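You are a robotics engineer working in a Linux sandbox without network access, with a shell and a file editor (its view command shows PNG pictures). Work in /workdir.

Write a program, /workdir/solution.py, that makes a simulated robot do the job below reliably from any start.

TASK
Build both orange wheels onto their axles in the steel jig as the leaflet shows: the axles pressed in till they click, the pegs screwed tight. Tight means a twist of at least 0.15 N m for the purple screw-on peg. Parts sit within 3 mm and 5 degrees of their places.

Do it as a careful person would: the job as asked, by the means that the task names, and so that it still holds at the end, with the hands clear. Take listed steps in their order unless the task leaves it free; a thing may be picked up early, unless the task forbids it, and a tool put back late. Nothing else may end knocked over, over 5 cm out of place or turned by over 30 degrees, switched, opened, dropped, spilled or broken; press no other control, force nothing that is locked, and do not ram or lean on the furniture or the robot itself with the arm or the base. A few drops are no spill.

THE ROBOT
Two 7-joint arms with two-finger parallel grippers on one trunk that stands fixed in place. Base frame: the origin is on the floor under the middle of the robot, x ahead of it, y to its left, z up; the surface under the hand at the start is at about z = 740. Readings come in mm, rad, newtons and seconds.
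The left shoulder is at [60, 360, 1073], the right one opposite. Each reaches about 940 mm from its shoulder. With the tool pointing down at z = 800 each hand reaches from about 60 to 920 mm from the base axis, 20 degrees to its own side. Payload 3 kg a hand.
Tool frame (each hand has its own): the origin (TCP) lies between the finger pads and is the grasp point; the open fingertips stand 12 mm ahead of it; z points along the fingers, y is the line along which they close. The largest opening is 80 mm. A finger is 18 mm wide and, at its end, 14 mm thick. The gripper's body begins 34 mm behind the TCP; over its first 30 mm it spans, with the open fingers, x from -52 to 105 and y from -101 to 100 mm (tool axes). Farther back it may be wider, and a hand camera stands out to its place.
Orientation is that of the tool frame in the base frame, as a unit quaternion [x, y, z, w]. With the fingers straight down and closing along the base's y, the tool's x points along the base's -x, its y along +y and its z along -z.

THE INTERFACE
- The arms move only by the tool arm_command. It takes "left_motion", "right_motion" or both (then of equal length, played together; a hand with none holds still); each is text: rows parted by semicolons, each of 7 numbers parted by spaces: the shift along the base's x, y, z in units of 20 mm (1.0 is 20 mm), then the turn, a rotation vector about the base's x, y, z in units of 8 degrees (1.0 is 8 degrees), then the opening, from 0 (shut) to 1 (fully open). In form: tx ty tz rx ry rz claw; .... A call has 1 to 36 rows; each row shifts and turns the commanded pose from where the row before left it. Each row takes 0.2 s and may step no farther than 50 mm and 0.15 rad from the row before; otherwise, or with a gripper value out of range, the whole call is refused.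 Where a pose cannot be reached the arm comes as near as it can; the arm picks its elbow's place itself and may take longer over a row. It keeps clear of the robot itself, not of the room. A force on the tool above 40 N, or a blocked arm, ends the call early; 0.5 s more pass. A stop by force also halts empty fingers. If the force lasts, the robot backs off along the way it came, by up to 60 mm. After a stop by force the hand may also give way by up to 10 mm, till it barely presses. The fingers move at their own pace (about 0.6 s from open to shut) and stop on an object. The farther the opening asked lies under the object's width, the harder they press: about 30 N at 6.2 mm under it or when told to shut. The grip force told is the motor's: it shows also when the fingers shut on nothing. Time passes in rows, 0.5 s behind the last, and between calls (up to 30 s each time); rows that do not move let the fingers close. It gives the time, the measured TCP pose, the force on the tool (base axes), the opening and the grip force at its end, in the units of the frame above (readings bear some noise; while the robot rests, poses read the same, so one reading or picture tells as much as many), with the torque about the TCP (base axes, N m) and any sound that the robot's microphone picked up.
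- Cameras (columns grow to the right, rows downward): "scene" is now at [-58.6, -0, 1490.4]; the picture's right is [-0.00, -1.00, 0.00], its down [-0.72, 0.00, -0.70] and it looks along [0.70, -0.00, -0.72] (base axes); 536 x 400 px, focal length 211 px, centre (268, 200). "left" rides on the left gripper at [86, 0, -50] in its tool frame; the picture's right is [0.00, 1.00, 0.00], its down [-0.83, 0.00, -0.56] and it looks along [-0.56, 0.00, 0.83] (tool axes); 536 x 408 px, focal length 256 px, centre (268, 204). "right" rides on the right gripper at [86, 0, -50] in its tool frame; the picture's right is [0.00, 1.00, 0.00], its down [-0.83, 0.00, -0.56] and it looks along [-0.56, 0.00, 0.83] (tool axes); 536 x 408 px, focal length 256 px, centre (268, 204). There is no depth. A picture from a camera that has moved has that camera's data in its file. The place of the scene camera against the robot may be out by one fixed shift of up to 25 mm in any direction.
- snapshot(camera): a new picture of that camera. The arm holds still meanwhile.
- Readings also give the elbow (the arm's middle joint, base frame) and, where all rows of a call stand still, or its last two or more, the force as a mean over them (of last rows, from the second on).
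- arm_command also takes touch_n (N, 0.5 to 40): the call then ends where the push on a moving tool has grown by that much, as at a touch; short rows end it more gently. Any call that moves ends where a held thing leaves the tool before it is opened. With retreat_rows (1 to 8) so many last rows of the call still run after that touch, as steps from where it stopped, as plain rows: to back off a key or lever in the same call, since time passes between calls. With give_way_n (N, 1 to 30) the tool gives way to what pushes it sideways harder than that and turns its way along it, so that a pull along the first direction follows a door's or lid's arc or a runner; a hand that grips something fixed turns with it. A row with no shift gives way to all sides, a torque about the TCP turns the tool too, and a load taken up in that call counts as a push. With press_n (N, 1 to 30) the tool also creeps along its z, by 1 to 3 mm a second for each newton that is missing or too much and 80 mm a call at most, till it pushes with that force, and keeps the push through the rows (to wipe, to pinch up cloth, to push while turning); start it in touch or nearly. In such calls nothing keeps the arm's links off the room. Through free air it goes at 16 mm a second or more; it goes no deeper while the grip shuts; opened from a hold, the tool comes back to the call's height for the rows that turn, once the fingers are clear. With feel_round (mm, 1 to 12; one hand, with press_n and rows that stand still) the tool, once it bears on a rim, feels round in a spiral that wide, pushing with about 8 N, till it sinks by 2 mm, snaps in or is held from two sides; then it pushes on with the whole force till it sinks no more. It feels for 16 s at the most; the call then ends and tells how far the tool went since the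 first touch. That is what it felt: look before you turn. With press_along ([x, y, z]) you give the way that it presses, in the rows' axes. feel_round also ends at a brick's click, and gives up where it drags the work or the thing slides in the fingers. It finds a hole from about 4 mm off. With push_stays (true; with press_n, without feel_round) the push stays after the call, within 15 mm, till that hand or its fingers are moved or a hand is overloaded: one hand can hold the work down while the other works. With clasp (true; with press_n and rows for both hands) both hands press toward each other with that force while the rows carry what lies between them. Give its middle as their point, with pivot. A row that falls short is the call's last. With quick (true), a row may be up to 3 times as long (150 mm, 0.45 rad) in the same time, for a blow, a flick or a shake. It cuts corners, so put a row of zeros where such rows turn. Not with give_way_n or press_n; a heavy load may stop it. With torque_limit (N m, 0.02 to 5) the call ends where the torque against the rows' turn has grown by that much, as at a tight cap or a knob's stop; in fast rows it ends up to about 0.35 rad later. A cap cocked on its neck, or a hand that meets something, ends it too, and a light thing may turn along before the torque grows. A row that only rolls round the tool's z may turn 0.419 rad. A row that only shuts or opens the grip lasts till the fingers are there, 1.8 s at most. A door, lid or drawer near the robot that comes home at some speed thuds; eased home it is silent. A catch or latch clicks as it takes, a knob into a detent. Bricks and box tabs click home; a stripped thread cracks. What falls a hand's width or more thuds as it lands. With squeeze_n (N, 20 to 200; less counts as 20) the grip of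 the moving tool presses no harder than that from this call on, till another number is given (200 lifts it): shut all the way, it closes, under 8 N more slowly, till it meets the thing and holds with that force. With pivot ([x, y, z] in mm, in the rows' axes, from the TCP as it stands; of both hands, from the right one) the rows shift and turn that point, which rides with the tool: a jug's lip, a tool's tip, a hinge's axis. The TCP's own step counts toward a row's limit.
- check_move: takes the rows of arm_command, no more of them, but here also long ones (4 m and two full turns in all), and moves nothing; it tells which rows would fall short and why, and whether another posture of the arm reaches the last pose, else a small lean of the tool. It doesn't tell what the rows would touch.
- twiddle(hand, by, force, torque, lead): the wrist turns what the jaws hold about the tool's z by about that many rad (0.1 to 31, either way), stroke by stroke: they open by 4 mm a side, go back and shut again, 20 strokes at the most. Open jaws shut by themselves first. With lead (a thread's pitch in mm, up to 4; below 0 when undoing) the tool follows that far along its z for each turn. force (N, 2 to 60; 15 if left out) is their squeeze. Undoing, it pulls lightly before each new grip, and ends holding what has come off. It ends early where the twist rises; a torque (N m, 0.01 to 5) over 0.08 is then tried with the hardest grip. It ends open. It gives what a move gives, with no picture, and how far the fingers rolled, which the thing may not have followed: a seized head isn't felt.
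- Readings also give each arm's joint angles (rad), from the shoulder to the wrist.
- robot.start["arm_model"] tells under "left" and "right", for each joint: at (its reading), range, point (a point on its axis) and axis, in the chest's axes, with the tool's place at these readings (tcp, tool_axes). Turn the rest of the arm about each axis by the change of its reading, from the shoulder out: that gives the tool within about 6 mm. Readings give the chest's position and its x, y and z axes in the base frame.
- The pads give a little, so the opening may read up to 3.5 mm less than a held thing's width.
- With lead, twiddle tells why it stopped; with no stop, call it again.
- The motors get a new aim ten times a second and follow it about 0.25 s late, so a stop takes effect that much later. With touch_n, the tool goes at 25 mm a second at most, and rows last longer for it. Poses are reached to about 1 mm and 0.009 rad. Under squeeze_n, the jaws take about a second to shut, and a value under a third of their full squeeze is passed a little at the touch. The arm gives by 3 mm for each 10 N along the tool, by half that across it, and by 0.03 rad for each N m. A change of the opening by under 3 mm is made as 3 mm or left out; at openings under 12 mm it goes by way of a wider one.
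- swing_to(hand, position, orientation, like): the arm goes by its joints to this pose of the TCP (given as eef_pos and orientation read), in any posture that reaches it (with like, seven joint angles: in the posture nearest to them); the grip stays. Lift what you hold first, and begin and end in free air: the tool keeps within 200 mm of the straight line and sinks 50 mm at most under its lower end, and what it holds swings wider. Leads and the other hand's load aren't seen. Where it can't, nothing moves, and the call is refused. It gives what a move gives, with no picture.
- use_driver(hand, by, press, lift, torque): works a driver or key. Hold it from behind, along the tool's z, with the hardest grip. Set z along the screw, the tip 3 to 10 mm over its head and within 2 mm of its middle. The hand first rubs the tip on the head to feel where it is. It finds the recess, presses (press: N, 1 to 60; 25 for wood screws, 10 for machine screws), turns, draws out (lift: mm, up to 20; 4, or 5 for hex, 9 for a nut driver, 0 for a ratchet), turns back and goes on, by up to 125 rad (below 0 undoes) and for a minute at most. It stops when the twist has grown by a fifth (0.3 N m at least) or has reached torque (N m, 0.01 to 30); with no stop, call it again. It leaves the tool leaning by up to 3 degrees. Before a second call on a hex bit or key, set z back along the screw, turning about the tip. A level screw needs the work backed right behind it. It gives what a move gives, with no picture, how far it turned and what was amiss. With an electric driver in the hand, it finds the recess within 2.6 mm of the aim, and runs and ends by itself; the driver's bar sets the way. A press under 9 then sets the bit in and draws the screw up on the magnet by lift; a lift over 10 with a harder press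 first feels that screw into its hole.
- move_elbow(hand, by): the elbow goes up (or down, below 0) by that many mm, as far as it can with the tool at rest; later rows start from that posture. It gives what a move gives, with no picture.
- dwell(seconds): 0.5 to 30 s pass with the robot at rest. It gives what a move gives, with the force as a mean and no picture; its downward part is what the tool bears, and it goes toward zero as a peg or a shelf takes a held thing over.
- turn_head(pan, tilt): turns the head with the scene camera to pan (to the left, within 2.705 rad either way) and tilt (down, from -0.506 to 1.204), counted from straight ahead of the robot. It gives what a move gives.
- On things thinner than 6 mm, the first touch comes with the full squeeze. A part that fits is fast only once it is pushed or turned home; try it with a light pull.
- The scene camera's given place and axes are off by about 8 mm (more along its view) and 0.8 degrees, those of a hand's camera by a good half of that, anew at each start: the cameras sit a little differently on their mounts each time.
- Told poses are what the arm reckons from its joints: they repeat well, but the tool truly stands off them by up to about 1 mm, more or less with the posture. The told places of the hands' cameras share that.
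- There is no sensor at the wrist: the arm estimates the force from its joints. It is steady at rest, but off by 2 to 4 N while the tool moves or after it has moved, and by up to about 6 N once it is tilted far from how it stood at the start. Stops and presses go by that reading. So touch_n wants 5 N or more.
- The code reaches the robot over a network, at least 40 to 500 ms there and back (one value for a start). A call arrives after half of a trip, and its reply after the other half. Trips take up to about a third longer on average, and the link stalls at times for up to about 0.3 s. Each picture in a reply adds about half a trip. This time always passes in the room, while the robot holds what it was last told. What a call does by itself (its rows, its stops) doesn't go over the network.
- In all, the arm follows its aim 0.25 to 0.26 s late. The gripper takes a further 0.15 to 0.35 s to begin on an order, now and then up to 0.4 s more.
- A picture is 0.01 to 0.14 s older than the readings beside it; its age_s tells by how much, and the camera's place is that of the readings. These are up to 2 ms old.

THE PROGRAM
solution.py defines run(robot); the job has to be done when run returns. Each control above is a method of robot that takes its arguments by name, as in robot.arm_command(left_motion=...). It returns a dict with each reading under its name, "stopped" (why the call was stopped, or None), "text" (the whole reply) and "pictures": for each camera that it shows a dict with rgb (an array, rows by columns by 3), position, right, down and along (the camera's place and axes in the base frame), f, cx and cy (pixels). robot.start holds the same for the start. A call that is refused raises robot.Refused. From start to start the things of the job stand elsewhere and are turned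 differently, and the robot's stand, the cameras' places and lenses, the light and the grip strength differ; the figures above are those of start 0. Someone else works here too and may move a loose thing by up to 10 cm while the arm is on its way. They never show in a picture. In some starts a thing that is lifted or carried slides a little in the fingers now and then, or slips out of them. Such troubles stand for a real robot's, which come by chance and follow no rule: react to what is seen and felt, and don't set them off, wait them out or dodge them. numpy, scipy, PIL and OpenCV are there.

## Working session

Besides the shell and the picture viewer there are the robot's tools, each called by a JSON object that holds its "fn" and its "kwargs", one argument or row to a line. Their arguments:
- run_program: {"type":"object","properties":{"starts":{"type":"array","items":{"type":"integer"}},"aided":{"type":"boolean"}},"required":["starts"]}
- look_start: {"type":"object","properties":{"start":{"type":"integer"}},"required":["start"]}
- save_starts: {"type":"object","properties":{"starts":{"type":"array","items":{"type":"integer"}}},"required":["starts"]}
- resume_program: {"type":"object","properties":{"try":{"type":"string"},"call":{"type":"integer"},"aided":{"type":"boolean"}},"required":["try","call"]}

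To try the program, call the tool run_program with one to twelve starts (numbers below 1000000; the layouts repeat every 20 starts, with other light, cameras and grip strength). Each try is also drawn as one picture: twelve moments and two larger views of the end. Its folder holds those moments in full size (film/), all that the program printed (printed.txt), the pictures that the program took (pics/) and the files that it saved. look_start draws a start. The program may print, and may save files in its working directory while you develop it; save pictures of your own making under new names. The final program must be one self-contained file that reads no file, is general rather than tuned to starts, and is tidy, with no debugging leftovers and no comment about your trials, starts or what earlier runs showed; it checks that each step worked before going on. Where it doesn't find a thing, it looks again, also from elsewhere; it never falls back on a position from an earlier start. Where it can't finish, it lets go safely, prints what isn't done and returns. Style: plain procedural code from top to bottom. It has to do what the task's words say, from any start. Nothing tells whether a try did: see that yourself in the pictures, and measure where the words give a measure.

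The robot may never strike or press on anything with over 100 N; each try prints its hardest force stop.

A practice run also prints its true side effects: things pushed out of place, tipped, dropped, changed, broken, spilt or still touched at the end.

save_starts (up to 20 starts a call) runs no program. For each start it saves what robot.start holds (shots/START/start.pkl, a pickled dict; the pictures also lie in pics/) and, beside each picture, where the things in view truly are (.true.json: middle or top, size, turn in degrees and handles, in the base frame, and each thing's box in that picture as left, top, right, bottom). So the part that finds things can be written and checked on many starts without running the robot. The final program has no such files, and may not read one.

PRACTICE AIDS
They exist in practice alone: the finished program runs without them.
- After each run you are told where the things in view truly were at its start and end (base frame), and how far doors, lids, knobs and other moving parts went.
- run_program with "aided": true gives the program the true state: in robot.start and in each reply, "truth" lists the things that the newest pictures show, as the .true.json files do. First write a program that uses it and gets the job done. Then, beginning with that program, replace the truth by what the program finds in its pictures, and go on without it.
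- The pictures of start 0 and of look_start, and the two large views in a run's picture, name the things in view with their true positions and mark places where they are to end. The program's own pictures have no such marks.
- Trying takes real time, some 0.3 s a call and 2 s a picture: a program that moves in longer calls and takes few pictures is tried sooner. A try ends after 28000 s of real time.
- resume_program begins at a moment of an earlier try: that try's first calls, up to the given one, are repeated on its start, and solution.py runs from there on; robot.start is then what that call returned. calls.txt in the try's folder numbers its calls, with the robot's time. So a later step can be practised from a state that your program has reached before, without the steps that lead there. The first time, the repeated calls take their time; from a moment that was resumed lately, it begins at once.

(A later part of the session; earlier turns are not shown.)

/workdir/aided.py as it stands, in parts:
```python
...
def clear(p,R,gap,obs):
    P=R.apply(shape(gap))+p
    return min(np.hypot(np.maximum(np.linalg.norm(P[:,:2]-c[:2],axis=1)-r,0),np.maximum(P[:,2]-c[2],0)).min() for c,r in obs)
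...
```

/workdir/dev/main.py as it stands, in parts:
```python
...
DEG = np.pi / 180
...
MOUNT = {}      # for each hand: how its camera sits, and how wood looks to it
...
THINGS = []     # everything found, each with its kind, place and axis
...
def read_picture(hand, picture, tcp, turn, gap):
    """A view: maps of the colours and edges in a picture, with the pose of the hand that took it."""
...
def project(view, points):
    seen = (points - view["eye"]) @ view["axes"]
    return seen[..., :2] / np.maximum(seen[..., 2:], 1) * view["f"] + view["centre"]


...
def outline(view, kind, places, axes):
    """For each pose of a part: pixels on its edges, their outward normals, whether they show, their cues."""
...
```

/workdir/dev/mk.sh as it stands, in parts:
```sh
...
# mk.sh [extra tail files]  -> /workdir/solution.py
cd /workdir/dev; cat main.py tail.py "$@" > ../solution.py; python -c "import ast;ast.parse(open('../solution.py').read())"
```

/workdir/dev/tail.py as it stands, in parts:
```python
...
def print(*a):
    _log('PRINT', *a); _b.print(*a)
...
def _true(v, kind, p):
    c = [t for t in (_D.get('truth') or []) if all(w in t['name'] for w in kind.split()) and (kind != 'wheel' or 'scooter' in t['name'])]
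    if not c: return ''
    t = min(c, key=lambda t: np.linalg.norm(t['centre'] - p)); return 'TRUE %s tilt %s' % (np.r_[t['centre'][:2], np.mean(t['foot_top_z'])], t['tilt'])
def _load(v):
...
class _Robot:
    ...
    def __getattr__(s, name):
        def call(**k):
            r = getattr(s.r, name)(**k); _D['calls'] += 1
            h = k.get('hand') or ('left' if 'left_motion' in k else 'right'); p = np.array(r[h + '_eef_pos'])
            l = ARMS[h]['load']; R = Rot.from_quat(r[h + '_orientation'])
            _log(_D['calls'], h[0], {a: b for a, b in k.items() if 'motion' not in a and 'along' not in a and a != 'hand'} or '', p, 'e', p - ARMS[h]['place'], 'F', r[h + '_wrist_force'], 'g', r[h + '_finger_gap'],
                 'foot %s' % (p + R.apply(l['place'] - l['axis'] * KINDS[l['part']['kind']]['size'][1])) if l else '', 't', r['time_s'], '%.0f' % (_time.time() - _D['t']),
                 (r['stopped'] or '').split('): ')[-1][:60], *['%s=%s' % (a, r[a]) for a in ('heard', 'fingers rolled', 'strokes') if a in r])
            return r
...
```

View /workdir/runs/010_start52/film.png

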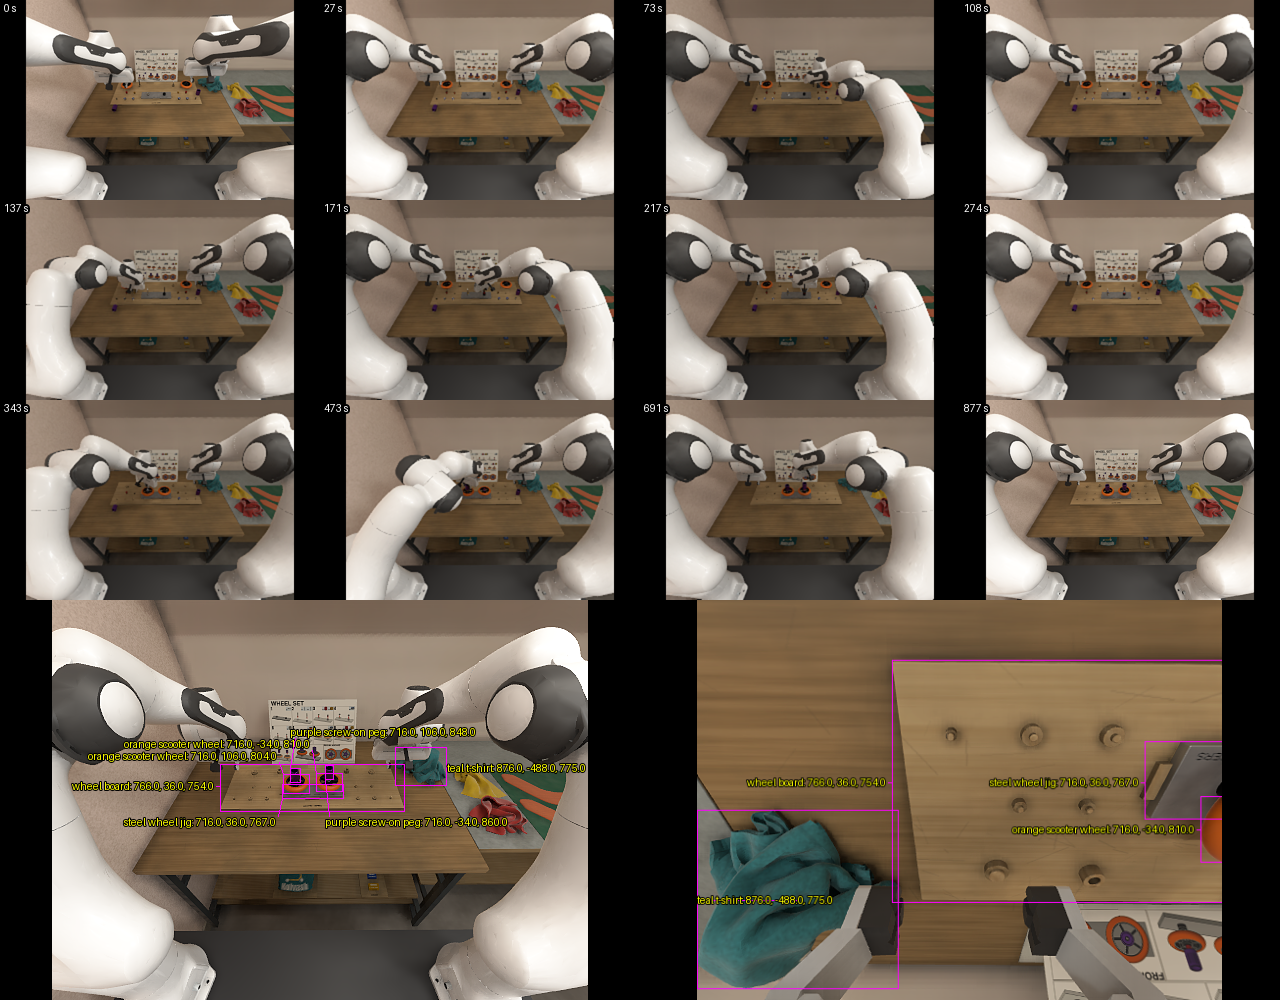

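```bash
cd /workdir; cat crop.py; cat > dev/lib.py <<'E'
import sys,os; sys.path.insert(0,'/workdir/dev')
import main,pickle,glob,time,copy
from main import *
cv2.setNumThreads(1)
np.set_printoptions(precision=1,suppress=True,linewidth=220)
def restore(d):
    st=copy.deepcopy(d['state'])
    for k in('ARMS','MOUNT','BOARD'):
        getattr(main,k).clear(); getattr(main,k).update(st[k])
    THINGS[:]=st['THINGS']
def load(f,state=True):
    d=pickle.load(open(f,'rb')); h=d['hand']; r=d['read']
    if state: restore(d)
    v=read_picture(h,d['pic'],np.array(r[h+'_eef_pos']),Rot.from_quat(r[h+'_orientation']),r[h+'_finger_gap'])
    v.update(rgb=d['pic']['rgb'],truth=d.get('truth'),file=f,tag=d['tag']); return v
def fn(run,n): return glob.glob('/workdir/runs/%s/s%03d_*.pkl'%(run,n))[0]
def true(v,kind,p=None):
    c=[t for t in (v['truth'] or []) if all(w in t['name'] for w in kind.split()) and (kind!='wheel' or 'scooter' in t['name'])]
    c=[(np.r_[t['centre'][:2],np.mean(t['foot_top_z'])],t['tilt']) for t in c]
    return c if p is None else min(c,key=lambda t:np.linalg.norm(t[0]-p),default=None)
def tile(v,at,items=(),half=50,scale=4,text=''):
    c=np.round(project(v,np.array(at,float))).astype(int); img=np.pad(v['rgb'],((600,600),(600,600),(0,0)))
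    c=np.clip(c,-400,900); x0,y0=c-half
    im=cv2.resize(img[y0+600:y0+600+2*half,x0+600:x0+600+2*half],None,fx=scale,fy=scale,interpolation=cv2.INTER_CUBIC)
    for (kind,p,a),col in zip(items,[(0,255,0),(255,0,255),(0,255,255),(255,255,0)]):
        P,N,S,C=outline(v,kind,np.array(p,float)[None],np.array(a,float)[None])
        for q in P[0][S[0]>0]: cv2.circle(im,tuple(np.round((q-[x0,y0]+.5)*scale).astype(int).tolist()),1,col,-1)
    cv2.putText(im,text,(3,13),0,.42,(255,255,255),1); return im
def sheet(name,tiles,cols):
    tiles=list(tiles)+[0*tiles[0]]*(-len(tiles)%cols)
    cv2.imwrite('/workdir/pics/%s.png'%name,np.vstack([np.hstack(tiles[k:k+cols]) for k in range(0,len(tiles),cols)])[...,::-1])
E
cd dev; python - <<'E'
from lib import *
T=[]
for n in (14,18,19,20):
    v=load(fn('010_start45',n)); print(n,v['tag'],true(v,'gold spacer'),true(v,'silver axle'),MOUNT[v['hand']]['tcp'],MOUNT[v['hand']]['turn']/DEG)
    T.append(tile(v,[716,156,800],half=70,scale=3,text=str(n)))
T.append(tile(v,[716,156,787],half=21,scale=10))
T.append(tile(v,[716,156,787],[('gold spacer',[716,156,787.5],Z)],half=21,scale=10))
sheet('a1',T,3)
E
cd ../runs; for r in 010_start40 010_start49 010_start52; do echo $r; grep -h "height_on_axle" $r/log.txt | sed 's/.*\]> //; s/) -> (/ /; s/ v.*//' | tr '\n' ';'; echo; done
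```

```text
import sys,pickle,numpy as np
from PIL import Image, ImageDraw
# crop.py out cols scale x0 y0 x1 y1 files   (box in the 180-turned picture)
out,cols,sc=sys.argv[1],int(sys.argv[2]),float(sys.argv[3]); box=[int(v) for v in sys.argv[4:8]]
ims=[]
for f in sys.argv[8:]:
    im=Image.fromarray(pickle.load(open(f,'rb'))['pic']['rgb']) if f.endswith('pkl') else Image.open(f).convert('RGB')
    if 'scene' not in f and 'film' not in f: im=im.rotate(180)
    im=im.crop(box)
    im=im.resize((int(im.width*sc),int(im.height*sc)),Image.BICUBIC)
    ImageDraw.Draw(im).text((3,3),f.split('/')[-1],fill=(255,255,0))
    ims.append(im)
w=max(i.width for i in ims);h=max(i.height for i in ims)
M=Image.new('RGB',(w*cols,h*((len(ims)+cols-1)//cols)))
for k,i in enumerate(ims): M.paste(i,(w*(k%cols),h*(k//cols)))
M.save(out)
14 puton [(array([746. , 281. , 764.5]), 0)] [(array([716., 156., 837.]), 0)] [-0.1 39.6 84. ] [-0.1  0.  -0.5]
18 puton [(array([714. , 157. , 853.5]), 0)] [(array([716. , 156. , 805.5]), 0)] [ 0.7 42.2 89.9] [-0.1 -0.4 -0.1]
19 heightonaxle [(array([716. , 156. , 787.5]), 0)] [(array([716. , 156. , 805.5]), 0)] [ 0.7 42.2 89.9] [-0.1 -0.4 -0.1]
20 heightonaxle [(array([716. , 156. , 787.5]), 0)] [(array([716. , 156. , 805.5]), 0)] [ 0.7 42.2 89.9] [-0.1 -0.4 -0.1]
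010_start40
gold spacer 782.53 1.15;red spacer 782.53 -0.67;bearing 791.53 -0.56;bearing 797.53 0.69;core tube 798.53 None;core tube 804.53 0.94;wheel 791.53 -0.78;wheel 797.53 -0.43;bearing 808.53 -0.41;bearing 814.53 4.10;bearing 814.53 -1.18;gold spacer 815.53 1.45;red spacer 821.53 1.51;peg 824.53 8.30;peg 824.53 0.37;peg 836.53 7.19;peg 836.53 -0.05;
010_start49
gold spacer 782.86 0.49;red spacer 782.86 -1.38;bearing 791.86 -1.15;bearing 797.86 0.10;core tube 798.86 None;core tube 804.86 -0.72;wheel 791.86 -0.59;wheel 797.86 -0.49;bearing 808.86 -0.37;bearing 814.86 4.74;bearing 814.86 -0.28;gold spacer 815.86 1.47;red spacer 821.86 1.69;peg 824.86 7.61;peg 824.86 0.72;peg 836.86 7.65;peg 836.86 -0.12;
010_start52
gold spacer 782.95 0.52;red spacer 782.95 -0.27;bearing 791.95 -0.41;bearing 797.95 -0.03;core tube 798.95 None;core tube 804.95 -0.34;wheel 791.95 -0.42;wheel 797.95 -0.59;bearing 808.95 4.27;bearing 808.95 -0.58;bearing 814.95 4.25;bearing 814.95 -0.27;gold spacer 815.95 0.97;red spacer 821.95 1.93;peg 824.95 7.48;peg 824.95 0.54;peg 836.95 7.28;peg 836.95 0.15;
```

View /workdir/pics/a1.png

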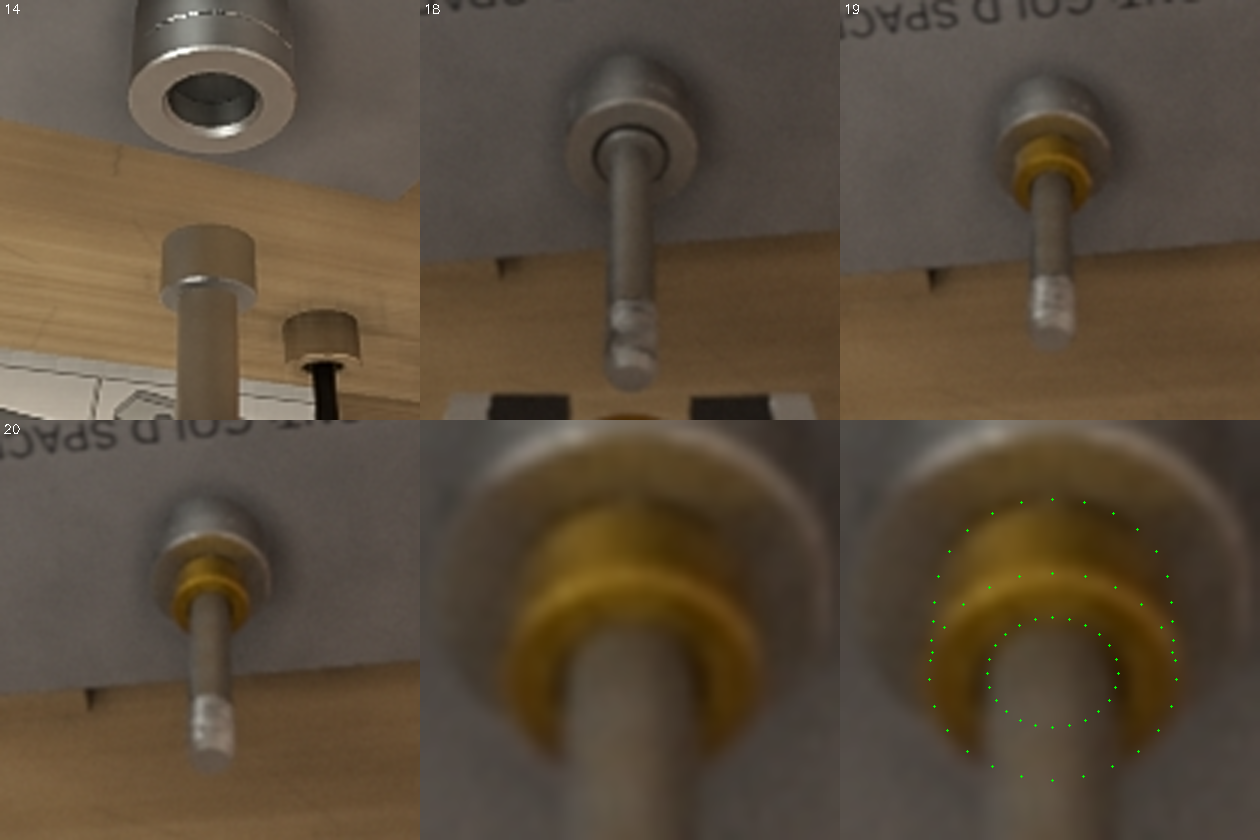

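```bash
cd /workdir/runs/010_start52; n=$(grep -n "== build_in.* peg" log.txt | head -1 | cut -d: -f1); tail -n +$n log.txt | cut -c1-230 | sed 's/  */ /g'
```

```text
== build_in (<silver [716.6 105.7]> peg 824.95)
 # plan_grip (left <peg [572.3 360.1 769. ] [-100 5 -1]> <silver [716.6 105.7]>) -> (0.00 0.42 0) 0.1s
237 l [560.7 360.5 858.4] e [ 0.4 -0.1 -0.5] F [-1.2, 0.2, 1.4] g 70.4 t 422.0 1002 
239 l [560.6 360.3 823.9] e [ 0.3 -0.3 0. ] F [0.1, 1.4, 0.9] g 47.5 t 425.6 1008 
 # locate ((v56 v57) <peg [572.3 360.1 769. ] [-100 5 -1]>) -> 12.90 <peg [574.8 364. 757.3] [-100 3 -1]> 1.22 TRUE [574. 364. 756.5] tilt 90 0.1s
 # plan_grip (left <peg [574.8 364. 757.3] [-100 3 -1]> <silver [716.6 105.7]>) -> (0.01 0.42 0) 0.1s
241 l [563.1 364.7 846.8] e [ 0.3 0.4 -0.4] F [-1.5, 1.3, 1.7] g 70.4 t 429.4 1014 
243 l [563.5 364.5 811.8] e [ 0.7 0.2 -0.4] F [0.3, 1.0, 2.3] g 47.5 t 433.0 1019 
 # locate ((v58 v59) <peg [574.8 364. 757.3] [-100 3 -1]>) -> 0.62 <peg [575. 364.1 757. ] [-100 3 0]> 1.21 TRUE [574. 364. 756.5] tilt 90 0.1s
245 l [563.3 364.3 794.3] e [ 0.3 -0.1 0. ] F [-1.1, 1.5, 2.3] g 47.5 t 434.9 1023 
 # is_still_there (v60 <peg [575. 364.1 757. ] [-100 3 0]>) -> True 0.0s
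247 l {'touch_n': 6} [563.7 364. 756.8] e [ 0.7 -0.4 -0.2] F [-0.2, 1.1, 3.3] g 47.5 t 437.7 1028 
248 l [563.6 364.1 756.4] e [ 0.6 -0.3 -0.6] F [0.1, 0.9, 3.6] g 34.2 t 439.7 1031 
 # pick_up (left <peg [572.3 360.1 769. ] [-100 5 -1]> <silver [716.6 105.7]>) -> None [-10.6 0. 4. ] 66.1 deg 0.8s
== set_down (left)
249 l [489.4 90.7 799.5] e [ 0.2 1. -0.6] F [-1.3, 1.1, 0.6] g 34.2 foot [489.3 88.3 765.2] t 446.2 1046 
250 l {'touch_n': 5} [489.2 90.6 775.1] e [0. 0.8 1.1] F [-1.1, 1.2, 1.4] g 34.2 foot [489. 88.2 740.8] t 449.1 1052 the force on the tool changed by as much as was asked; the c
251 l [489.2 90.6 775.1] e [0. 0. 0.] F [-1.2, 0.8, 1.4] g 59.2 t 450.4 1055 
252 l [487.3 50.4 795.6] e [-0.3 -0. 0.3] F [-0.5, -0.1, 1.8] g 59.2 t 451.9 1057 
 # set_down (left) -> None 0.5s
 # plan_grip (left <peg [489.1 88.6 762.9] [ 0 0 100]> <silver [716.6 105.7]>) -> (-0.56 0.00 0) 0.1s
253 l [489. 89.1 861.7] e [-0.1 0.5 -0.2] F [0.3, 1.8, 2.4] g 70.1 t 455.4 1062 
255 l [489.5 88.8 826.5] e [ 0.4 0.2 -0.4] F [-2.5, 1.0, 0.7] g 47.2 t 459.0 1067 
 # locate ((v61 v62) <peg [489.1 88.6 762.9] [ 0 0 100]>) -> 0.87 <peg [489.6 87.9 763.2] [ 0 0 100]> 1.19 TRUE [489. 89. 763.] tilt 0 0.1s
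257 l [490. 88.7 806. ] e [ 0.4 0.8 -0.2] F [-2.5, 0.6, 2.0] g 47.2 t 460.9 1071 
 # is_still_there (v63 <peg [489.6 87.9 763.2] [ 0 0 100]>) -> True 0.0s
259 l {'touch_n': 6} [490.2 88.2 772.5] e [0.6 0.3 0.3] F [0.0, -0.3, 1.4] g 47.2 t 463.4 1076 
260 l [490.1 88. 772.7] e [0.5 0.1 0.5] F [0.1, -0.4, 1.6] g 33.7 t 465.3 1079 
 # pick_up (left <peg [489.1 88.6 762.9] [ 0 0 100]> <silver [716.6 105.7]>) -> None [ 0.3 -0. 9.5] 0.0 deg 0.5s
261 l [717.1 106.1 893.5] e [0.2 0.6 0.1] F [0.7, -1.1, 0.8] g 33.7 foot [716.8 106.3 861. ] t 468.9 1088 
 # check_load (v64) -> None [0.3 0. 9.5] 0.0 deg at [716.8 106.3 884. ] TRUE [717. 107. 884.] tilt 0 0.1s
263 l [717.1 105.7 873.1] e [0.2 0.2 0.7] F [0.1, 1.0, 1.5] g 33.7 foot [716.8 105.9 840.6] t 470.5 1092 
264 l {'touch_n': 9} [716.4 105.1 865.2] e [-0.4 -0.2 2.3] F [-1.2, -0.3, 2.5] g 33.6 foot [716.2 105.2 832.7] t 472.1 1101 the force on the tool changed by as much as was asked; the c
265 l [716.5 105.1 865.2] e [0.1 0. 0. ] F [0.2, -0.3, 1.9] g 46.6 t 473.4 1109 
266 l [716.6 105.7 915.9] e [ 0.2 0.6 -0. ] F [-0.8, 2.0, 1.6] g 46.6 t 475.4 1112 
 # height_on_axle (left <silver [716.6 105.7]> peg 824.95) -> (7.48 v65) 0.1s
 # build_in (<silver [716.6 105.7]> peg 824.95) -> <peg [716.6 105.7 847.9] [ 0 0 100]> 2.1s
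== screw_tight (<silver [716.6 105.7]> <peg [716.6 105.7 847.9] [ 0 0 100]> 824.95)
268 l [717.1 105.2 918.4] e [ 0.5 -0.5 -0. ] F [-1.0, 1.5, 2.3] g 46.6 t 477.8 1117 
 # sight_stack (v66 <silver [716.6 105.7]>) -> None <silver [716.2 105.5]> 1.23 0.0s
270 l [716.9 105.1 898.4] e [ 0.7 -0.4 -0. ] F [-0.5, -0.3, 2.0] g 46.6 t 479.4 1120 
271 l {'touch_n': 6} [715.9 105.5 868.5] e [-0.3 -0. 0.1] F [0.7, 1.0, 3.3] g 46.6 t 481.3 1123 
272 l {'by': 20, 'force': 20, 'torque': 0.3, 'lead': 1.25} [716.1 105.6 865.3] e [-0.1 0.1 -3.1] F [-1.5, 0.2, 1.4] g 53.8 t 550.7 1433 fingers rolled=19.373 strokes=7
273 l {'by': 20, 'force': 20, 'torque': 0.3, 'lead': 1.25} [715.5 106.3 862.1] e [-0.7 0.8 -6.3] F [0.8, 1.6, 0.7] g 53.8 t 618.4 1707 fingers rolled=15.708 strokes=6
274 l {'by': 20, 'force': 20, 'torque': 0.3, 'lead': 1.25} [715.8 106.5 861.9] e [-0.4 1. -6.5] F [-0.5, 1.4, 1.7] g 53.2 t 656.0 1858 the twist at the wrist rose to the torque asked for fingers rolled=3.211 strokes=4
275 l [715.8 106.4 861.9] e [ 0. -0.1 0. ] F [-0.3, 1.4, 1.7] g 47.2 t 657.5 1861 
276 l [715.7 105.8 915.6] e [-0.1 -0.7 -0.3] F [0.3, 0.1, -0.1] g 47.2 t 659.5 1863 
 # height_on_axle (left <silver [716.2 105.5]> peg 824.95) -> (0.54 v67) 0.1s
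 # screw_tight (<silver [716.6 105.7]> <peg [716.6 105.7 847.9] [ 0 0 100]> 824.95) -> None 0.6s
== build_in (<black [716.5 -34.5]> peg 836.95)
278 l [676.7 350.8 922.3] e [-0.2 1. 0.4] F [0.6, -2.3, 0.6] g 47.2 t 663.1 1869 
 # plan_grip (right <peg [ 734.8 -333. 775.3] [ 0 0 100]> <black [716.5 -34.5]>) -> (5.01 0.00 0) 0.1s
279 r [ 734.3 -332.9 875.1] e [-0.5 0.1 0.8] F [1.7, 1.0, 3.8] g 69.7 t 665.4 1872 
281 r [ 734.7 -333.3 840.2] e [-0.1 -0.3 0.9] F [0.0, -0.3, 1.9] g 46.8 t 668.9 1877 
 # locate ((v68 v69) <peg [ 734.8 -333. 775.3] [ 0 0 100]>) -> 0.65 <peg [ 735. -333.3 774.8] [ 0 0 100]> 1.15 TRUE [ 734. -332. 775.] tilt 0 0.1s
283 r [ 734.7 -333.1 818.4] e [-0.3 0.2 0.6] F [-0.9, 0.9, 3.7] g 46.8 t 670.9 1881 
 # is_still_there (v70 <peg [ 735. -333.3 774.8] [ 0 0 100]>) -> True 0.0s
285 r {'touch_n': 6} [ 734.8 -333.8 784.5] e [-0.2 -0.5 0.7] F [1.2, 0.6, 2.7] g 46.8 t 673.4 1885 
286 r [ 734.6 -333.6 784.4] e [-0.4 -0.3 0.6] F [0.4, 0.5, 5.3] g 34.3 t 675.3 1892 
 # pick_up (right <peg [ 734.8 -333. 775.3] [ 0 0 100]> <black [716.5 -34.5]>) -> None [0.2 0. 9.6] -0.1 deg 0.4s
287 r [717. -34. 906.2] e [0.4 0.6 0.6] F [1.8, 0.9, 3.9] g 34.3 foot [717. -33.9 873.6] t 679.4 1903 
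 # check_load (v71) -> None [0.2 0. 9.6] -0.1 deg at [717. -33.9 896.6] TRUE [716. -33. 897.] tilt 0 0.1s
289 r [717. -35.1 884.8] e [ 0.4 -0.5 0.2] F [0.6, 0.6, 4.3] g 34.3 foot [717. -35. 852.2] t 681.1 1909 
290 r {'touch_n': 9} [717.2 -34.7 876.9] e [ 0.9 -0.4 1.8] F [0.1, -3.8, 4.1] g 34.3 foot [717.2 -34.5 844.3] t 682.5 1914 
291 r [717.2 -34.8 877. ] e [ 0.9 -0.5 1.9] F [1.6, -1.1, 1.1] g 47.3 t 684.0 1921 
292 r [716. -34. 927.7] e [-0.3 0.3 -0.2] F [-0.8, 1.0, 4.5] g 47.3 t 686.0 1924 
 # height_on_axle (right <black [716.5 -34.5]> peg 836.95) -> (7.28 v72) 0.1s
 # build_in (<black [716.5 -34.5]> peg 836.95) -> <peg [716.5 -34.5 859.9] [ 0 0 100]> 0.6s
== screw_tight (<black [716.5 -34.5]> <peg [716.5 -34.5 859.9] [ 0 0 100]> 836.95)
294 r [716.4 -34.3 930.9] e [-0.1 0.2 0.5] F [-0.2, 2.0, 2.7] g 47.3 t 690.6 1931 
 # sight_stack (v73 <black [716.5 -34.5]>) -> None <black [716.6 -34.7]> 1.18 0.0s
296 r [716.6 -34.3 910.4] e [ 0. 0.4 -0. ] F [-0.3, 0.9, 3.3] g 47.3 t 692.1 1935 
297 r {'touch_n': 6} [716.6 -34.3 880.8] e [0. 0.4 0.4] F [0.8, 0.2, 5.4] g 47.3 t 694.1 1938 
298 r {'by': 20, 'force': 20, 'torque': 0.3, 'lead': 1.25} [716.7 -34.3 877.5] e [ 0.1 0.4 -2.9] F [1.8, -0.5, 3.0] g 53.8 t 762.8 2195 fingers rolled=17.628 strokes=7
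299 r {'by': 20, 'force': 20, 'torque': 0.3, 'lead': 1.25} [717.3 -34.8 874.9] e [ 0.7 -0.1 -5.5] F [0.7, 0.9, 2.8] g 53.8 t 829.4 2388 fingers rolled=15.708 strokes=6
300 r {'by': 20, 'force': 20, 'torque': 0.3, 'lead': 1.25} [719.2 -33.8 875. ] e [ 2.6 0.9 -5.4] F [-0.7, -0.9, 1.9] g 53.1 t 870.5 2508 the twist at the wrist rose to the torque asked for fingers rolled=4.904 strokes=4
301 r [719.2 -33.9 875. ] e [ 0. -0.1 0. ] F [-0.8, -1.0, 1.8] g 47.0 t 871.6 2510 
302 r [719.1 -34. 928.2] e [-0.1 -0.2 0.3] F [0.9, 0.0, 3.5] g 47.0 t 873.5 2512 
 # height_on_axle (right <black [716.6 -34.7]> peg 836.95) -> (0.15 v74) 0.1s
 # screw_tight (<black [716.5 -34.5]> <peg [716.5 -34.5 859.9] [ 0 0 100]> 836.95) -> None 0.5s
PRINT Both wheels are built, the axles have clicked in and the pegs are tight.
304 r [ 681.1 -290.2 921.2] e [-0.1 -0. -0.7] F [0.4, -0.1, 4.7] g 47.0 t 876.5 2517 
```

```bash
cd /workdir/runs; for r in 010_start40 010_start49 010_start52; do echo $r; grep -h "sight_stack\|press_n\|heard\|'by'\|PRINT\|check_load.*" $r/log.txt | sed 's/  */ /g; s/-> None//; s/ [0-9.]*s$//; s/ t [0-9.]* [0-9]* / /; s/(v[0-9]* <[^>]*>)//; s/ e \[[^]]*\]//' | cut -c1-150 | grep -v "check_load" ; done | head -150
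```

```text
010_start40
 # sight_stack   <silver [565.4 106.2]> 0.93
36 r {'press_n': 17} [567.9 107.4 815.4] F [-4.3, -3.9, 17.3] g 7.3 foot [566.8 107.1 772. ] heard=snap
 # sight_stack   <black [565.9 -32.8]> 1.33
49 l {'press_n': 17} [566.8 -33.2 821.6] F [-4.0, 1.4, 15.1] g 7.2 foot [566.9 -33.3 774.4] heard=snap
 # sight_stack   <silver [565.4 106.2]> 0.30
 # sight_stack   <black [565.9 -33.4]> 0.98
 # sight_stack   <silver [565.8 106.7]> 0.86
87 l {'press_n': 10, 'feel_round': 3} [565.6 106.9 801.2] F [2.6, 0.4, -0.5] g 21.1 foot [565.1 106.9 792.7] it sank and bears again, or is held from 
 # sight_stack   <black [565.5 -33.2]> 0.91
 # sight_stack   <silver [565.6 107. ]> 0.96
115 l {'press_n': 10, 'feel_round': 3} [566.5 106.9 810.9] F [0.4, 0.2, -0.8] g 11.8 foot [565.7 106.9 802.8] it sank and bears again, or is held from
 # sight_stack   <black [565.4 -33.6]> 0.95
 # sight_stack   <silver [565.4 106.7]> 1.23
 # sight_stack   <black [565.7 -33.1]> 1.23
 # sight_stack   <silver [565.5 106.1]> 0.90
 # sight_stack   <black [565.6 -32.8]> 1.08
 # sight_stack   <silver [565.4 106.7]> 1.21
233 l {'by': 20, 'force': 20, 'torque': 0.3, 'lead': 1.25} [565.5 106.5 863.3] F [-0.3, -0.3, -0.7] g 52.9 fingers rolled=19.722 strokes=7
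234 l {'by': 20, 'force': 20, 'torque': 0.3, 'lead': 1.25} [565.3 106.2 859. ] F [1.0, 0.7, -0.9] g 52.3 fingers rolled=15.708 strokes=6
235 l {'by': 20, 'force': 20, 'torque': 0.3, 'lead': 1.25} [565.5 106.7 858.5] F [-0.3, 0.8, -0.3] g 50.7 the twist at the wrist rose to the torque as
 # sight_stack   <black [565.2 -33.8]> 1.12
259 r {'by': 20, 'force': 20, 'torque': 0.3, 'lead': 1.25} [565.9 -33.8 876.8] F [0.5, -1.0, 0.1] g 52.6 fingers rolled=17.977 strokes=7
260 r {'by': 20, 'force': 20, 'torque': 0.3, 'lead': 1.25} [565.9 -33.5 874.3] F [0.7, -0.9, 0.4] g 52.3 fingers rolled=15.708 strokes=6
261 r {'by': 20, 'force': 20, 'torque': 0.3, 'lead': 1.25} [565.5 -33.8 873.6] F [0.2, -1.1, -0.2] g 50.6 the twist at the wrist rose to the torque as
PRINT Both wheels are built, the axles have clicked in and the pegs are tight.
010_start49
 # sight_stack   <silver [715.4 57.2]> 1.10
36 r {'press_n': 17} [715.2 57.5 816.6] F [-3.9, -3.5, 15.9] g 7.0 foot [715.9 57.5 776. ] 
38 r {'press_n': 22} [715.3 56.9 815.6] F [-7.4, -6.3, 21.7] g 7.0 foot [716. 57.1 775. ] heard=snap
 # sight_stack   <black [716.2 -83.7]> 1.12
51 l {'press_n': 17} [716.3 -84.2 821.6] F [-4.1, 1.7, 16.0] g 7.0 foot [716.6 -84.2 774.6] heard=snap
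 # sight_stack   <silver [715.4 57.2]> 0.26
 # sight_stack   <black [716.4 -83.2]> 1.01
 # sight_stack   <silver [716.2 56.2]> 0.75
 # sight_stack   <black [715.7 -83.1]> 0.96
 # sight_stack   <silver [715.6 56.2]> 0.88
 # sight_stack   <black [715.7 -82.8]> 1.02
 # sight_stack   <silver [715.7 56.2]> 1.09
 # sight_stack   <black [715.6 -83.2]> 1.24
 # sight_stack   <silver [715.7 56.7]> 0.98
 # sight_stack   <black [715.5 -83.6]> 0.94
209 l {'press_n': 10, 'feel_round': 3} [715.4 -84.2 834.7] F [-1.3, -1.4, 1.5] g 15.2 foot [718.7 -83.8 823.7] it sank and bears again, or is held fro
 # sight_stack   <silver [715.6 56.3]> 1.16
233 l {'by': 20, 'force': 20, 'torque': 0.3, 'lead': 1.25} [715.6 55.9 866.1] F [-1.1, -1.6, -1.1] g 52.2 fingers rolled=19.373 strokes=7
234 l {'by': 20, 'force': 20, 'torque': 0.3, 'lead': 1.25} [715.2 56.5 864.3] F [-0.5, -1.8, -0.7] g 51.2 fingers rolled=15.708 strokes=6
235 l {'by': 20, 'force': 20, 'torque': 0.3, 'lead': 1.25} [716.1 55.8 864.3] F [-1.3, -1.8, -0.6] g 50.8 the twist at the wrist rose to the torque as
 # sight_stack   <black [715.4 -83.2]> 1.17
259 r {'by': 20, 'force': 20, 'torque': 0.3, 'lead': 1.25} [715.7 -83.5 877. ] F [1.0, 0.0, -0.6] g 53.5 fingers rolled=17.802 strokes=7
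260 r {'by': 20, 'force': 20, 'torque': 0.3, 'lead': 1.25} [715.6 -83.4 872.2] F [1.1, 1.4, 0.7] g 53.2 fingers rolled=15.708 strokes=6
261 r {'by': 20, 'force': 20, 'torque': 0.3, 'lead': 1.25} [715.1 -83.7 871.6] F [3.0, -0.4, -2.2] g 53.0 the twist at the wrist rose to the torque as
PRINT Both wheels are built, the axles have clicked in and the pegs are tight.
010_start52
 # sight_stack   <silver [716.4 105.3]> 1.12
36 r {'press_n': 17} [713.2 104.3 821.3] F [-2.6, -4.0, 15.7] g 7.0 foot [717.1 105.4 769.1] 
38 r {'press_n': 22} [713.6 104.6 821.4] F [-5.8, -5.8, 21.9] g 7.0 foot [717.6 105.9 769.2] 
40 r {'press_n': 27} [713.8 104.6 821.4] F [-6.6, -5.2, 26.6] g 7.0 foot [717.8 105.9 769.2] 
 # sight_stack   <silver [716.9 105.5]> 1.12
47 r {'press_n': 17} [712.6 104.8 820.5] F [-4.3, -2.7, 16.3] g 7.0 foot [716.4 105.7 768.3] 
49 r {'press_n': 22} [712.9 105.1 815.8] F [-7.5, -2.8, 20.8] g 7.0 foot [716.7 106. 763.6] 
51 r {'press_n': 27} [715.6 105.3 815. ] F [0.2, -1.0, 25.0] g 7.1 foot [719.5 106.7 762.8] heard=snap
 # sight_stack   <black [717.1 -34.3]> 1.29
64 l {'press_n': 17} [717.5 -34.6 823.3] F [-5.2, 4.2, 17.1] g 7.0 foot [717.9 -34.8 777.3] 
66 l {'press_n': 22} [717.3 -34.6 822.4] F [-9.3, 7.6, 23.1] g 7.0 foot [717.8 -34.7 776.4] heard=snap
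 # sight_stack   <silver [716.9 105.5]> 0.15
 # sight_stack   <black [717.2 -34.3]> 1.12
 # sight_stack   <silver [717.2 105.5]> 0.89
104 l {'press_n': 10, 'feel_round': 3} [716.8 105.5 802.3] F [-1.8, -0.5, 2.3] g 20.9 foot [716.5 105.5 793.8] it sank and bears again, or is held fro
 # sight_stack   <black [717. -34.3]> 0.98
 # sight_stack   <silver [717.1 105.5]> 0.96
132 l {'press_n': 10, 'feel_round': 3} [716.2 105.7 812.1] F [0.5, -0.4, 2.3] g 11.5 foot [716.4 105.7 803.7] it sank and bears again, or is held from
 # sight_stack   <black [716.9 -34.4]> 1.01
 # sight_stack   <silver [716.7 105.7]> 1.19
186 l {'press_n': 10, 'feel_round': 3} [716.2 105.9 828.6] F [0.6, 1.2, 3.7] g 20.9 foot [716.4 105.7 819.9] it sank and bears again, or is held from 
 # sight_stack   <black [716.8 -34.8]> 1.25
 # sight_stack   <silver [716.6 105.7]> 1.04
 # sight_stack   <black [716.5 -34.5]> 1.05
 # sight_stack   <silver [716.2 105.5]> 1.23
272 l {'by': 20, 'force': 20, 'torque': 0.3, 'lead': 1.25} [716.1 105.6 865.3] F [-1.5, 0.2, 1.4] g 53.8 fingers rolled=19.373 strokes=7
273 l {'by': 20, 'force': 20, 'torque': 0.3, 'lead': 1.25} [715.5 106.3 862.1] F [0.8, 1.6, 0.7] g 53.8 fingers rolled=15.708 strokes=6
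274 l {'by': 20, 'force': 20, 'torque': 0.3, 'lead': 1.25} [715.8 106.5 861.9] F [-0.5, 1.4, 1.7] g 53.2 the twist at the wrist rose to the torque ask
 # sight_stack   <black [716.6 -34.7]> 1.18
298 r {'by': 20, 'force': 20, 'torque': 0.3, 'lead': 1.25} [716.7 -34.3 877.5] F [1.8, -0.5, 3.0] g 53.8 fingers rolled=17.628 strokes=7
299 r {'by': 20, 'force': 20, 'torque': 0.3, 'lead': 1.25} [717.3 -34.8 874.9] F [0.7, 0.9, 2.8] g 53.8 fingers rolled=15.708 strokes=6
300 r {'by': 20, 'force': 20, 'torque': 0.3, 'lead': 1.25} [719.2 -33.8 875. ] F [-0.7, -0.9, 1.9] g 53.1 the twist at the wrist rose to the torque as
PRINT Both wheels are built, the axles have clicked in and the pegs are tight.
```

```bash
cd /workdir/runs; cat > ../dev/seg.sh <<'E'
#!/bin/bash
# seg.sh run k [k2] : the k-th build_in section(s) of a log
awk -v a=$2 -v b=${3:-$2} '/^== build_in/{n++} n>=a&&n<=b' /workdir/runs/$1/log.txt | sed "s/  */ /g; s/\[ /[/g; s/-> None//; s/ [0-9.]*s$//; s/ t [0-9.]* [0-9]* / /; s/ \[0 0 100\]//g; s/the force on the tool changed.*; the c/TOUCH/; s/'//g" | grep -v "# build_in" | cut -c1-${W:-190}
E
chmod +x ../dev/seg.sh; ../dev/seg.sh 010_start52 1; for r in 010_start40 010_start49 010_start52; do echo $r; grep -h "check_load" $r/log.txt | sed 's/  */ /g; s/.*None//; s/ [0-9.]*s$//' | paste <(grep -h "# pick_up" $r/log.txt | sed 's/  */ /g; s/ # pick_up (//; s/\[.*None//; s/ [0-9.]*s$//' | awk -v r=$r '{print; if(NR==1&&r~/52/)print}') - ; done
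```

```text
== build_in (<silver [716.3 104.9]> silver axle 774.95)
 # plan_grip (right <silver axle [851.5 -125.1 782.4]> <silver [716.3 104.9]>) -> (0.29 0.28 6)
27 r [851.7 -124.4 847.8] e [0.2 0.7 -0.1] F [-0.1, 1.2, 3.9] g 44.9 
 # locate ((v13) <silver axle [851.5 -125.1 782.4]>) -> 0.51 <silver axle [851.3 -124.6 782.4]> 0.12 TRUE [851. -124. 782.5] tilt 0
29 r [851. -124.6 831.9] e [-0.3 0. -0. ] F [1.5, 0.5, 4.2] g 20.0 
30 r {touch_n: 6} [850.9 -124.6 792.4] e [-0.4 0. -0.5] F [2.0, 0.2, 4.0] g 20.0 
31 r [850.9 -124.7 792.4] e [-0.4 -0.1 -0.5] F [1.7, 0.1, 4.2] g 7.0 
 # pick_up (right <silver axle [851.5 -125.1 782.4]> <silver [716.3 104.9]>)  [2.4 -0. 9.7] -16.0 deg
32 r [715.7 104.6 846.9] e [-0.2 -0.2 -0.5] F [0.8, 0.8, 3.6] g 7.0 foot [716.1 104.8 806.4] 
 # check_load (v14)  [5.7 0. 21.2] -24.5 deg at [716.1 104.8 824.9] TRUE [715. 105. 836.5] tilt 0
 # sight_stack (v14 <silver [716.3 104.9]>)  <silver [716.4 105.3]> 1.12
34 r [712.1 104.8 837.7] e [-0.9 0.6 -0.5] F [2.1, 2.0, 1.6] g 7.0 foot [715.7 105.9 785.5] 
35 r {touch_n: 9} [713.2 103.7 825.8] e [-0.2 -0.2 -0.4] F [-0.4, 1.1, 3.4] g 7.0 foot [716.8 104.8 773.6] 
36 r {press_n: 17} [713.2 104.3 821.3] e [-0.2 0.4 -4.9] F [-2.6, -4.0, 15.7] g 7.0 foot [717.1 105.4 769.1] 
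37 r [713.5 104.6 821.4] e [0.3 0.3 -6.7] F [-1.1, -0.9, 6.3] g 7.0 foot [717.1 105.8 769.2] 
38 r {press_n: 22} [713.6 104.6 821.4] e [0.1 0. 0. ] F [-5.8, -5.8, 21.9] g 7.0 foot [717.6 105.9 769.2] 
39 r [713.8 104.7 821.5] e [0.2 0.1 -8.7] F [-0.3, -1.0, 9.4] g 7.0 foot [717.5 105.7 769.3] 
40 r {press_n: 27} [713.8 104.6 821.4] e [0. -0.1 -0.1] F [-6.6, -5.2, 26.6] g 7.0 foot [717.8 105.9 769.2] 
41 r [713.8 104.6 821.4] e [0. 0. -10.8] F [1.4, 2.9, 8.6] g 7.0 foot [717.7 105.7 769.2] 
42 r [712.9 104.3 854.9] e [-0.9 -0.3 -4.2] F [1.1, -0.7, 3.6] g 7.0 foot [716.4 105.2 802.7] 
43 r [713.3 103.9 859.4] e [0.3 -0.3 0.2] F [0.8, 1.2, 4.3] g 7.0 foot [716.8 105.2 807.2] 
 # check_load (v15)  [5.7 0. 21.2] -24.5 deg at [716.8 105. 837.7] TRUE [714. 105. 849.5] tilt 8
 # sight_stack (v15 <silver [716.4 105.3]>)  <silver [716.9 105.5]> 1.12
45 r [714.4 104. 838.1] e [1. -0.5 -0.1] F [1.2, 0.1, 2.3] g 7.0 foot [717.9 105.3 785.9] 
46 r {touch_n: 9} [712.8 104.3 826.1] e [0. -0.3 -0.1] F [1.2, 1.0, 4.3] g 7.0 foot [716.3 105.2 773.9] 
47 r {press_n: 17} [712.6 104.8 820.5] e [-0.2 0.2 -5.7] F [-4.3, -2.7, 16.3] g 7.0 foot [716.4 105.7 768.3] 
48 r [712. 104.5 818.5] e [-0.6 -0.3 -8.8] F [-0.4, 0.4, 3.6] g 7.0 foot [715.3 105.3 766.3] 
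49 r {press_n: 22} [712.9 105.1 815.8] e [0.9 0.6 -2.7] F [-7.5, -2.8, 20.8] g 7.0 foot [716.7 106. 763.6] 
50 r [713.2 105.1 816.4] e [0.3 0. -8.2] F [1.4, 2.2, 8.1] g 7.0 foot [716.8 106.2 764.2] 
51 r {press_n: 27} [715.6 105.3 815. ] e [2.4 0.2 -1.4] F [0.2, -1.0, 25.0] g 7.1 foot [719.5 106.7 762.8] heard=snap
52 r [716.1 105.4 815. ] e [0.5 0.1 -10.8] F [7.3, 2.0, 8.6] g 7.0 foot [719.7 106.5 762.8] 
53 r [716.3 105.6 814.8] e [0.2 0.2 -0.2] F [-0.3, 0.7, 4.5] g 20.0 
010_start40
right <silver axle  [ 0.4 0. 10.5] -0.1 deg	 [ 0.4 0. 13. ] 4.4 deg at [565. 106.5 834.6] TRUE [565. 107. 837.5] tilt 0
left <black axle  [ 0.1 -0. 10.7] -0.2 deg	 [ 0.1 0. 10.7] -0.2 deg at [566.2 -33.4 843.2] TRUE [566. -34. 843.5] tilt 0
left <gold spacer  [0. 0. 4.] 0.0 deg	 [0. 0. 4.] 0.0 deg at [565.5 105.9 852.2] TRUE [565. 105. 853.5] tilt 0
right <red spacer  [ 0.5 -0. 1.4] -0.1 deg	 [0.5 0. 1.4] -0.1 deg at [565.3 -32.7 867.1] TRUE [565. -33. 867.5] tilt 0
left <bearing  [0.5 0. 5. ] 0.0 deg	 [0.5 0. 5. ] 0.0 deg at [565.6 106.5 851.3] TRUE [566. 106. 852.5] tilt 0
right <bearing  [-0. 0. 4.] 0.1 deg	 [-0. 0. 4.] 0.1 deg at [565.9 -33. 863.4] TRUE [566. -33. 863.5] tilt 0
left <core tube  [ 0.8 -0. 3.1] 0.1 deg	 [0.8 0. 3.1] 0.1 deg at [566.5 106.9 853.2] TRUE [567. 106. 854.] tilt 1
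right <core tube  [0.2 0. 3.2] -0.1 deg	 [0.2 0. 3.2] -0.1 deg at [565.3 -33.1 865.2] TRUE [566. -33. 866.] tilt 1
left <wheel  [-0. 0. 20.1] -0.1 deg	 [-0. 0. 20.1] -0.1 deg at [565.9 107.5 859.3] TRUE [566. 107. 860.] tilt 0
right <wheel  [ 0.3 0. 20.6] -0.2 deg	 [ 0.3 0. 20.6] -0.2 deg at [565.3 -32.9 871.6] TRUE [566. -33. 872.5] tilt 1
left <bearing  [ 0.1 -0. 4.5] -0.1 deg	 [0.1 0. 4.5] -0.1 deg at [566. 106.8 851.2] TRUE [566. 106. 852.5] tilt 0
right <bearing  [ 0.2 -0. 4.7] -0.3 deg	 [0.2 0. 4.7] -0.3 deg at [564.9 -33.3 863.5] TRUE [565. -33. 863.5] tilt 0
right <gold spacer  [-0.4 -0. 3.9] 0.2 deg	 [-0.4 0. 3.9] 0.2 deg at [565.4 106.9 852.2] TRUE [565. 106. 853.5] tilt 0
left <red spacer  [ 0.1 -0. 1.7] 0.1 deg	 [0.1 0. 1.7] 0.1 deg at [565.5 -33.1 867.4] TRUE [565. -34. 868.5] tilt 0
left <peg  [0.1 0. 9.3] -0.1 deg	 [0.1 0. 9.3] -0.1 deg at [565.1 106.1 883.5] TRUE [565. 105. 884.] tilt 0
right <peg  [-0.2 0. 9.3] -0.1 deg	 [-0.2 0. 9.3] -0.1 deg at [564.6 -33.1 895.9] TRUE [565. -33. 896.5] tilt 1
010_start49
right <silver axle  [ 1.6 0. 10. ] -11.9 deg	 [ 1.6 0. 10. ] -11.9 deg at [714.9 57. 836.7] TRUE [716. 56. 836.5] tilt 0
left <black axle  [ 2.8 -0. 10.2] -16.0 deg	 [ 2.8 0. 10.2] -16.0 deg at [715.9 -82.4 843.8] TRUE [716. -82. 843.5] tilt 0
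left <gold spacer  [0.8 0. 3.6] -0.0 deg	 [0.8 0. 3.6] -4.2 deg at [715.5 56.7 852.3] TRUE [715. 57. 852.5] tilt 0
right <red spacer  [0.2 0. 2.3] -3.8 deg	 [0.2 0. 2.3] -3.8 deg at [716.2 -83.4 867.6] TRUE [716. -84. 867.5] tilt 0
left <bearing  [ 0.1 -0. 4.9] 0.0 deg	 [0.1 0. 4.9] 0.0 deg at [715.9 57.4 851.7] TRUE [716. 58. 852.] tilt 0
right <bearing  [-0.3 -0. 4.3] -0.1 deg	 [-0.3 0. 4.3] -0.1 deg at [716.9 -82.6 864.1] TRUE [717. -83. 864.5] tilt 0
left <core tube  [-0.2 -0. 2.9] 0.0 deg	 [-0.2 0. 2.9] 0.0 deg at [715.7 56.1 853.2] TRUE [716. 57. 853.5] tilt 0
right <core tube  [-0. -0. 3.7] -0.1 deg	 [-0. 0. 3.7] -0.1 deg at [715.7 -82.5 865.8] TRUE [716. -83. 866.] tilt 1
left <wheel  [ 2.9 -0. 21.2] -8.0 deg	 [ 2.9 0. 21.2] -8.0 deg at [715.6 56.9 860.1] TRUE [716. 57. 860.] tilt 0
right <wheel  [ 1.1 -0. 20.3] -3.8 deg	 [ 1.1 0. 20.3] -3.8 deg at [715.9 -82.7 871.7] TRUE [716. -83. 872.] tilt 0
left <bearing  [-0.6 -0. 4.8] 0.0 deg	 [-0.6 0. 4.8] 0.0 deg at [715.2 56.8 851.3] TRUE [715. 57. 851.5] tilt 0
right <bearing  [-0.1 0. 4.5] 0.1 deg	 [-0.1 0. 4.5] 0.1 deg at [715.7 -82.9 863.3] TRUE [716. -83. 863.5] tilt 0
right <gold spacer  [-0.7 -0. 3.6] 0.2 deg	 [-0.7 0. 3.6] 0.2 deg at [715.9 55.9 852.9] TRUE [716. 55. 852.5] tilt 0
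left <red spacer  [-0.3 -0. 2.3] -4.0 deg	 [-3.1 0. 3.7] -4.0 deg at [718.4 -82.5 866.5] TRUE [715. -83. 868.] tilt 0
left <peg  [0.1 0. 9.6] -0.0 deg	 [0.1 0. 9.6] -0.0 deg at [715.5 56.7 884.2] TRUE [716. 57. 885.] tilt 0
right <peg  [-1.2 0. 9.6] -0.2 deg	 [-1.2 0. 9.6] -0.2 deg at [714.8 -84.3 896.2] TRUE [715. -85. 896.] tilt 0
010_start52
right <silver axle  [ 2.4 -0. 9.7] -16.0 deg	 [ 5.7 0. 21.2] -24.5 deg at [716.1 104.8 824.9] TRUE [715. 105. 836.5] tilt 0
right <silver axle  [ 2.4 -0. 9.7] -16.0 deg	 [ 5.7 0. 21.2] -24.5 deg at [716.8 105. 837.7] TRUE [714. 105. 849.5] tilt 8
left <black axle  [ 1.9 -0. 10.7] -12.0 deg	 [1.6 0. 9.4] -12.0 deg at [716.2 -34.2 844.9] TRUE [715. -34. 843.5] tilt 0
left <gold spacer  [0.4 0. 2.8] 0.0 deg	 [0.4 0. 2.8] 0.0 deg at [716.8 105.2 852.3] TRUE [716. 106. 852.5] tilt 0
right <red spacer  [-0.3 -0. 1.9] 0.0 deg	 [-0.3 0. 1.9] 0.0 deg at [716.6 -33.8 867.4] TRUE [716. -33. 867.5] tilt 0
left <bearing  [0.3 0. 5. ] 0.1 deg	 [0.3 0. 5. ] 0.1 deg at [716.9 105.6 851.8] TRUE [717. 106. 852.5] tilt 0
right <bearing  [0. 0. 4.] 0.2 deg	 [0. 0. 4.] 0.2 deg at [717.1 -33.9 863.4] TRUE [717. -33. 863.5] tilt 0
left <core tube  [-0.1 0. 3.5] -0.1 deg	 [-0.1 0. 3.5] -0.1 deg at [717. 105. 852.9] TRUE [716. 106. 853.] tilt 0
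right <core tube  [-0.1 0. 3.5] 0.1 deg	 [-0.1 0. 3.5] 0.1 deg at [716.7 -34. 865.6] TRUE [716. -33. 865.5] tilt 0
left <wheel  [ 1.8 -0. 20.3] -4.0 deg	 [ 1.8 0. 20.3] -4.0 deg at [716.5 105.2 860.3] TRUE [716. 106. 861.] tilt 0
right <wheel  [ 3.1 -0. 21.2] -7.8 deg	 [ 3.1 0. 21.2] -7.8 deg at [717. -33.8 872.3] TRUE [716. -33. 872.5] tilt 0
left <bearing  [-0.2 -0. 5.2] 0.1 deg	 [-0.2 0. 5.2] 0.1 deg at [716.4 106.1 851.7] TRUE [716. 107. 851.5] tilt 0
right <bearing  [0. 0. 5.] 0.0 deg	 [0. 0. 5.] 0.0 deg at [717. -33.9 864.3] TRUE [716. -33. 864.5] tilt 0
right <gold spacer  [ 0.2 -0. 4.5] -8.0 deg	 [0.2 0. 4.5] -8.0 deg at [716.5 105.8 853. ] TRUE [715. 106. 853.] tilt 1
left <red spacer  [-0.3 -0. 1.4] 0.2 deg	 [-0.3 0. 1.4] 0.2 deg at [716.7 -34.4 867.4] TRUE [716. -34. 867.5] tilt 0
left <peg  [-10.6 0. 4. ] 66.1 deg	 [0.3 0. 9.5] 0.0 deg at [716.8 106.3 884. ] TRUE [717. 107. 884.] tilt 0
left <peg  [ 0.3 -0. 9.5] 0.0 deg	 [0.2 0. 9.6] -0.1 deg at [717. -33.9 896.6] TRUE [716. -33. 897.] tilt 0
right <peg  [0.2 0. 9.6] -0.1 deg	
```

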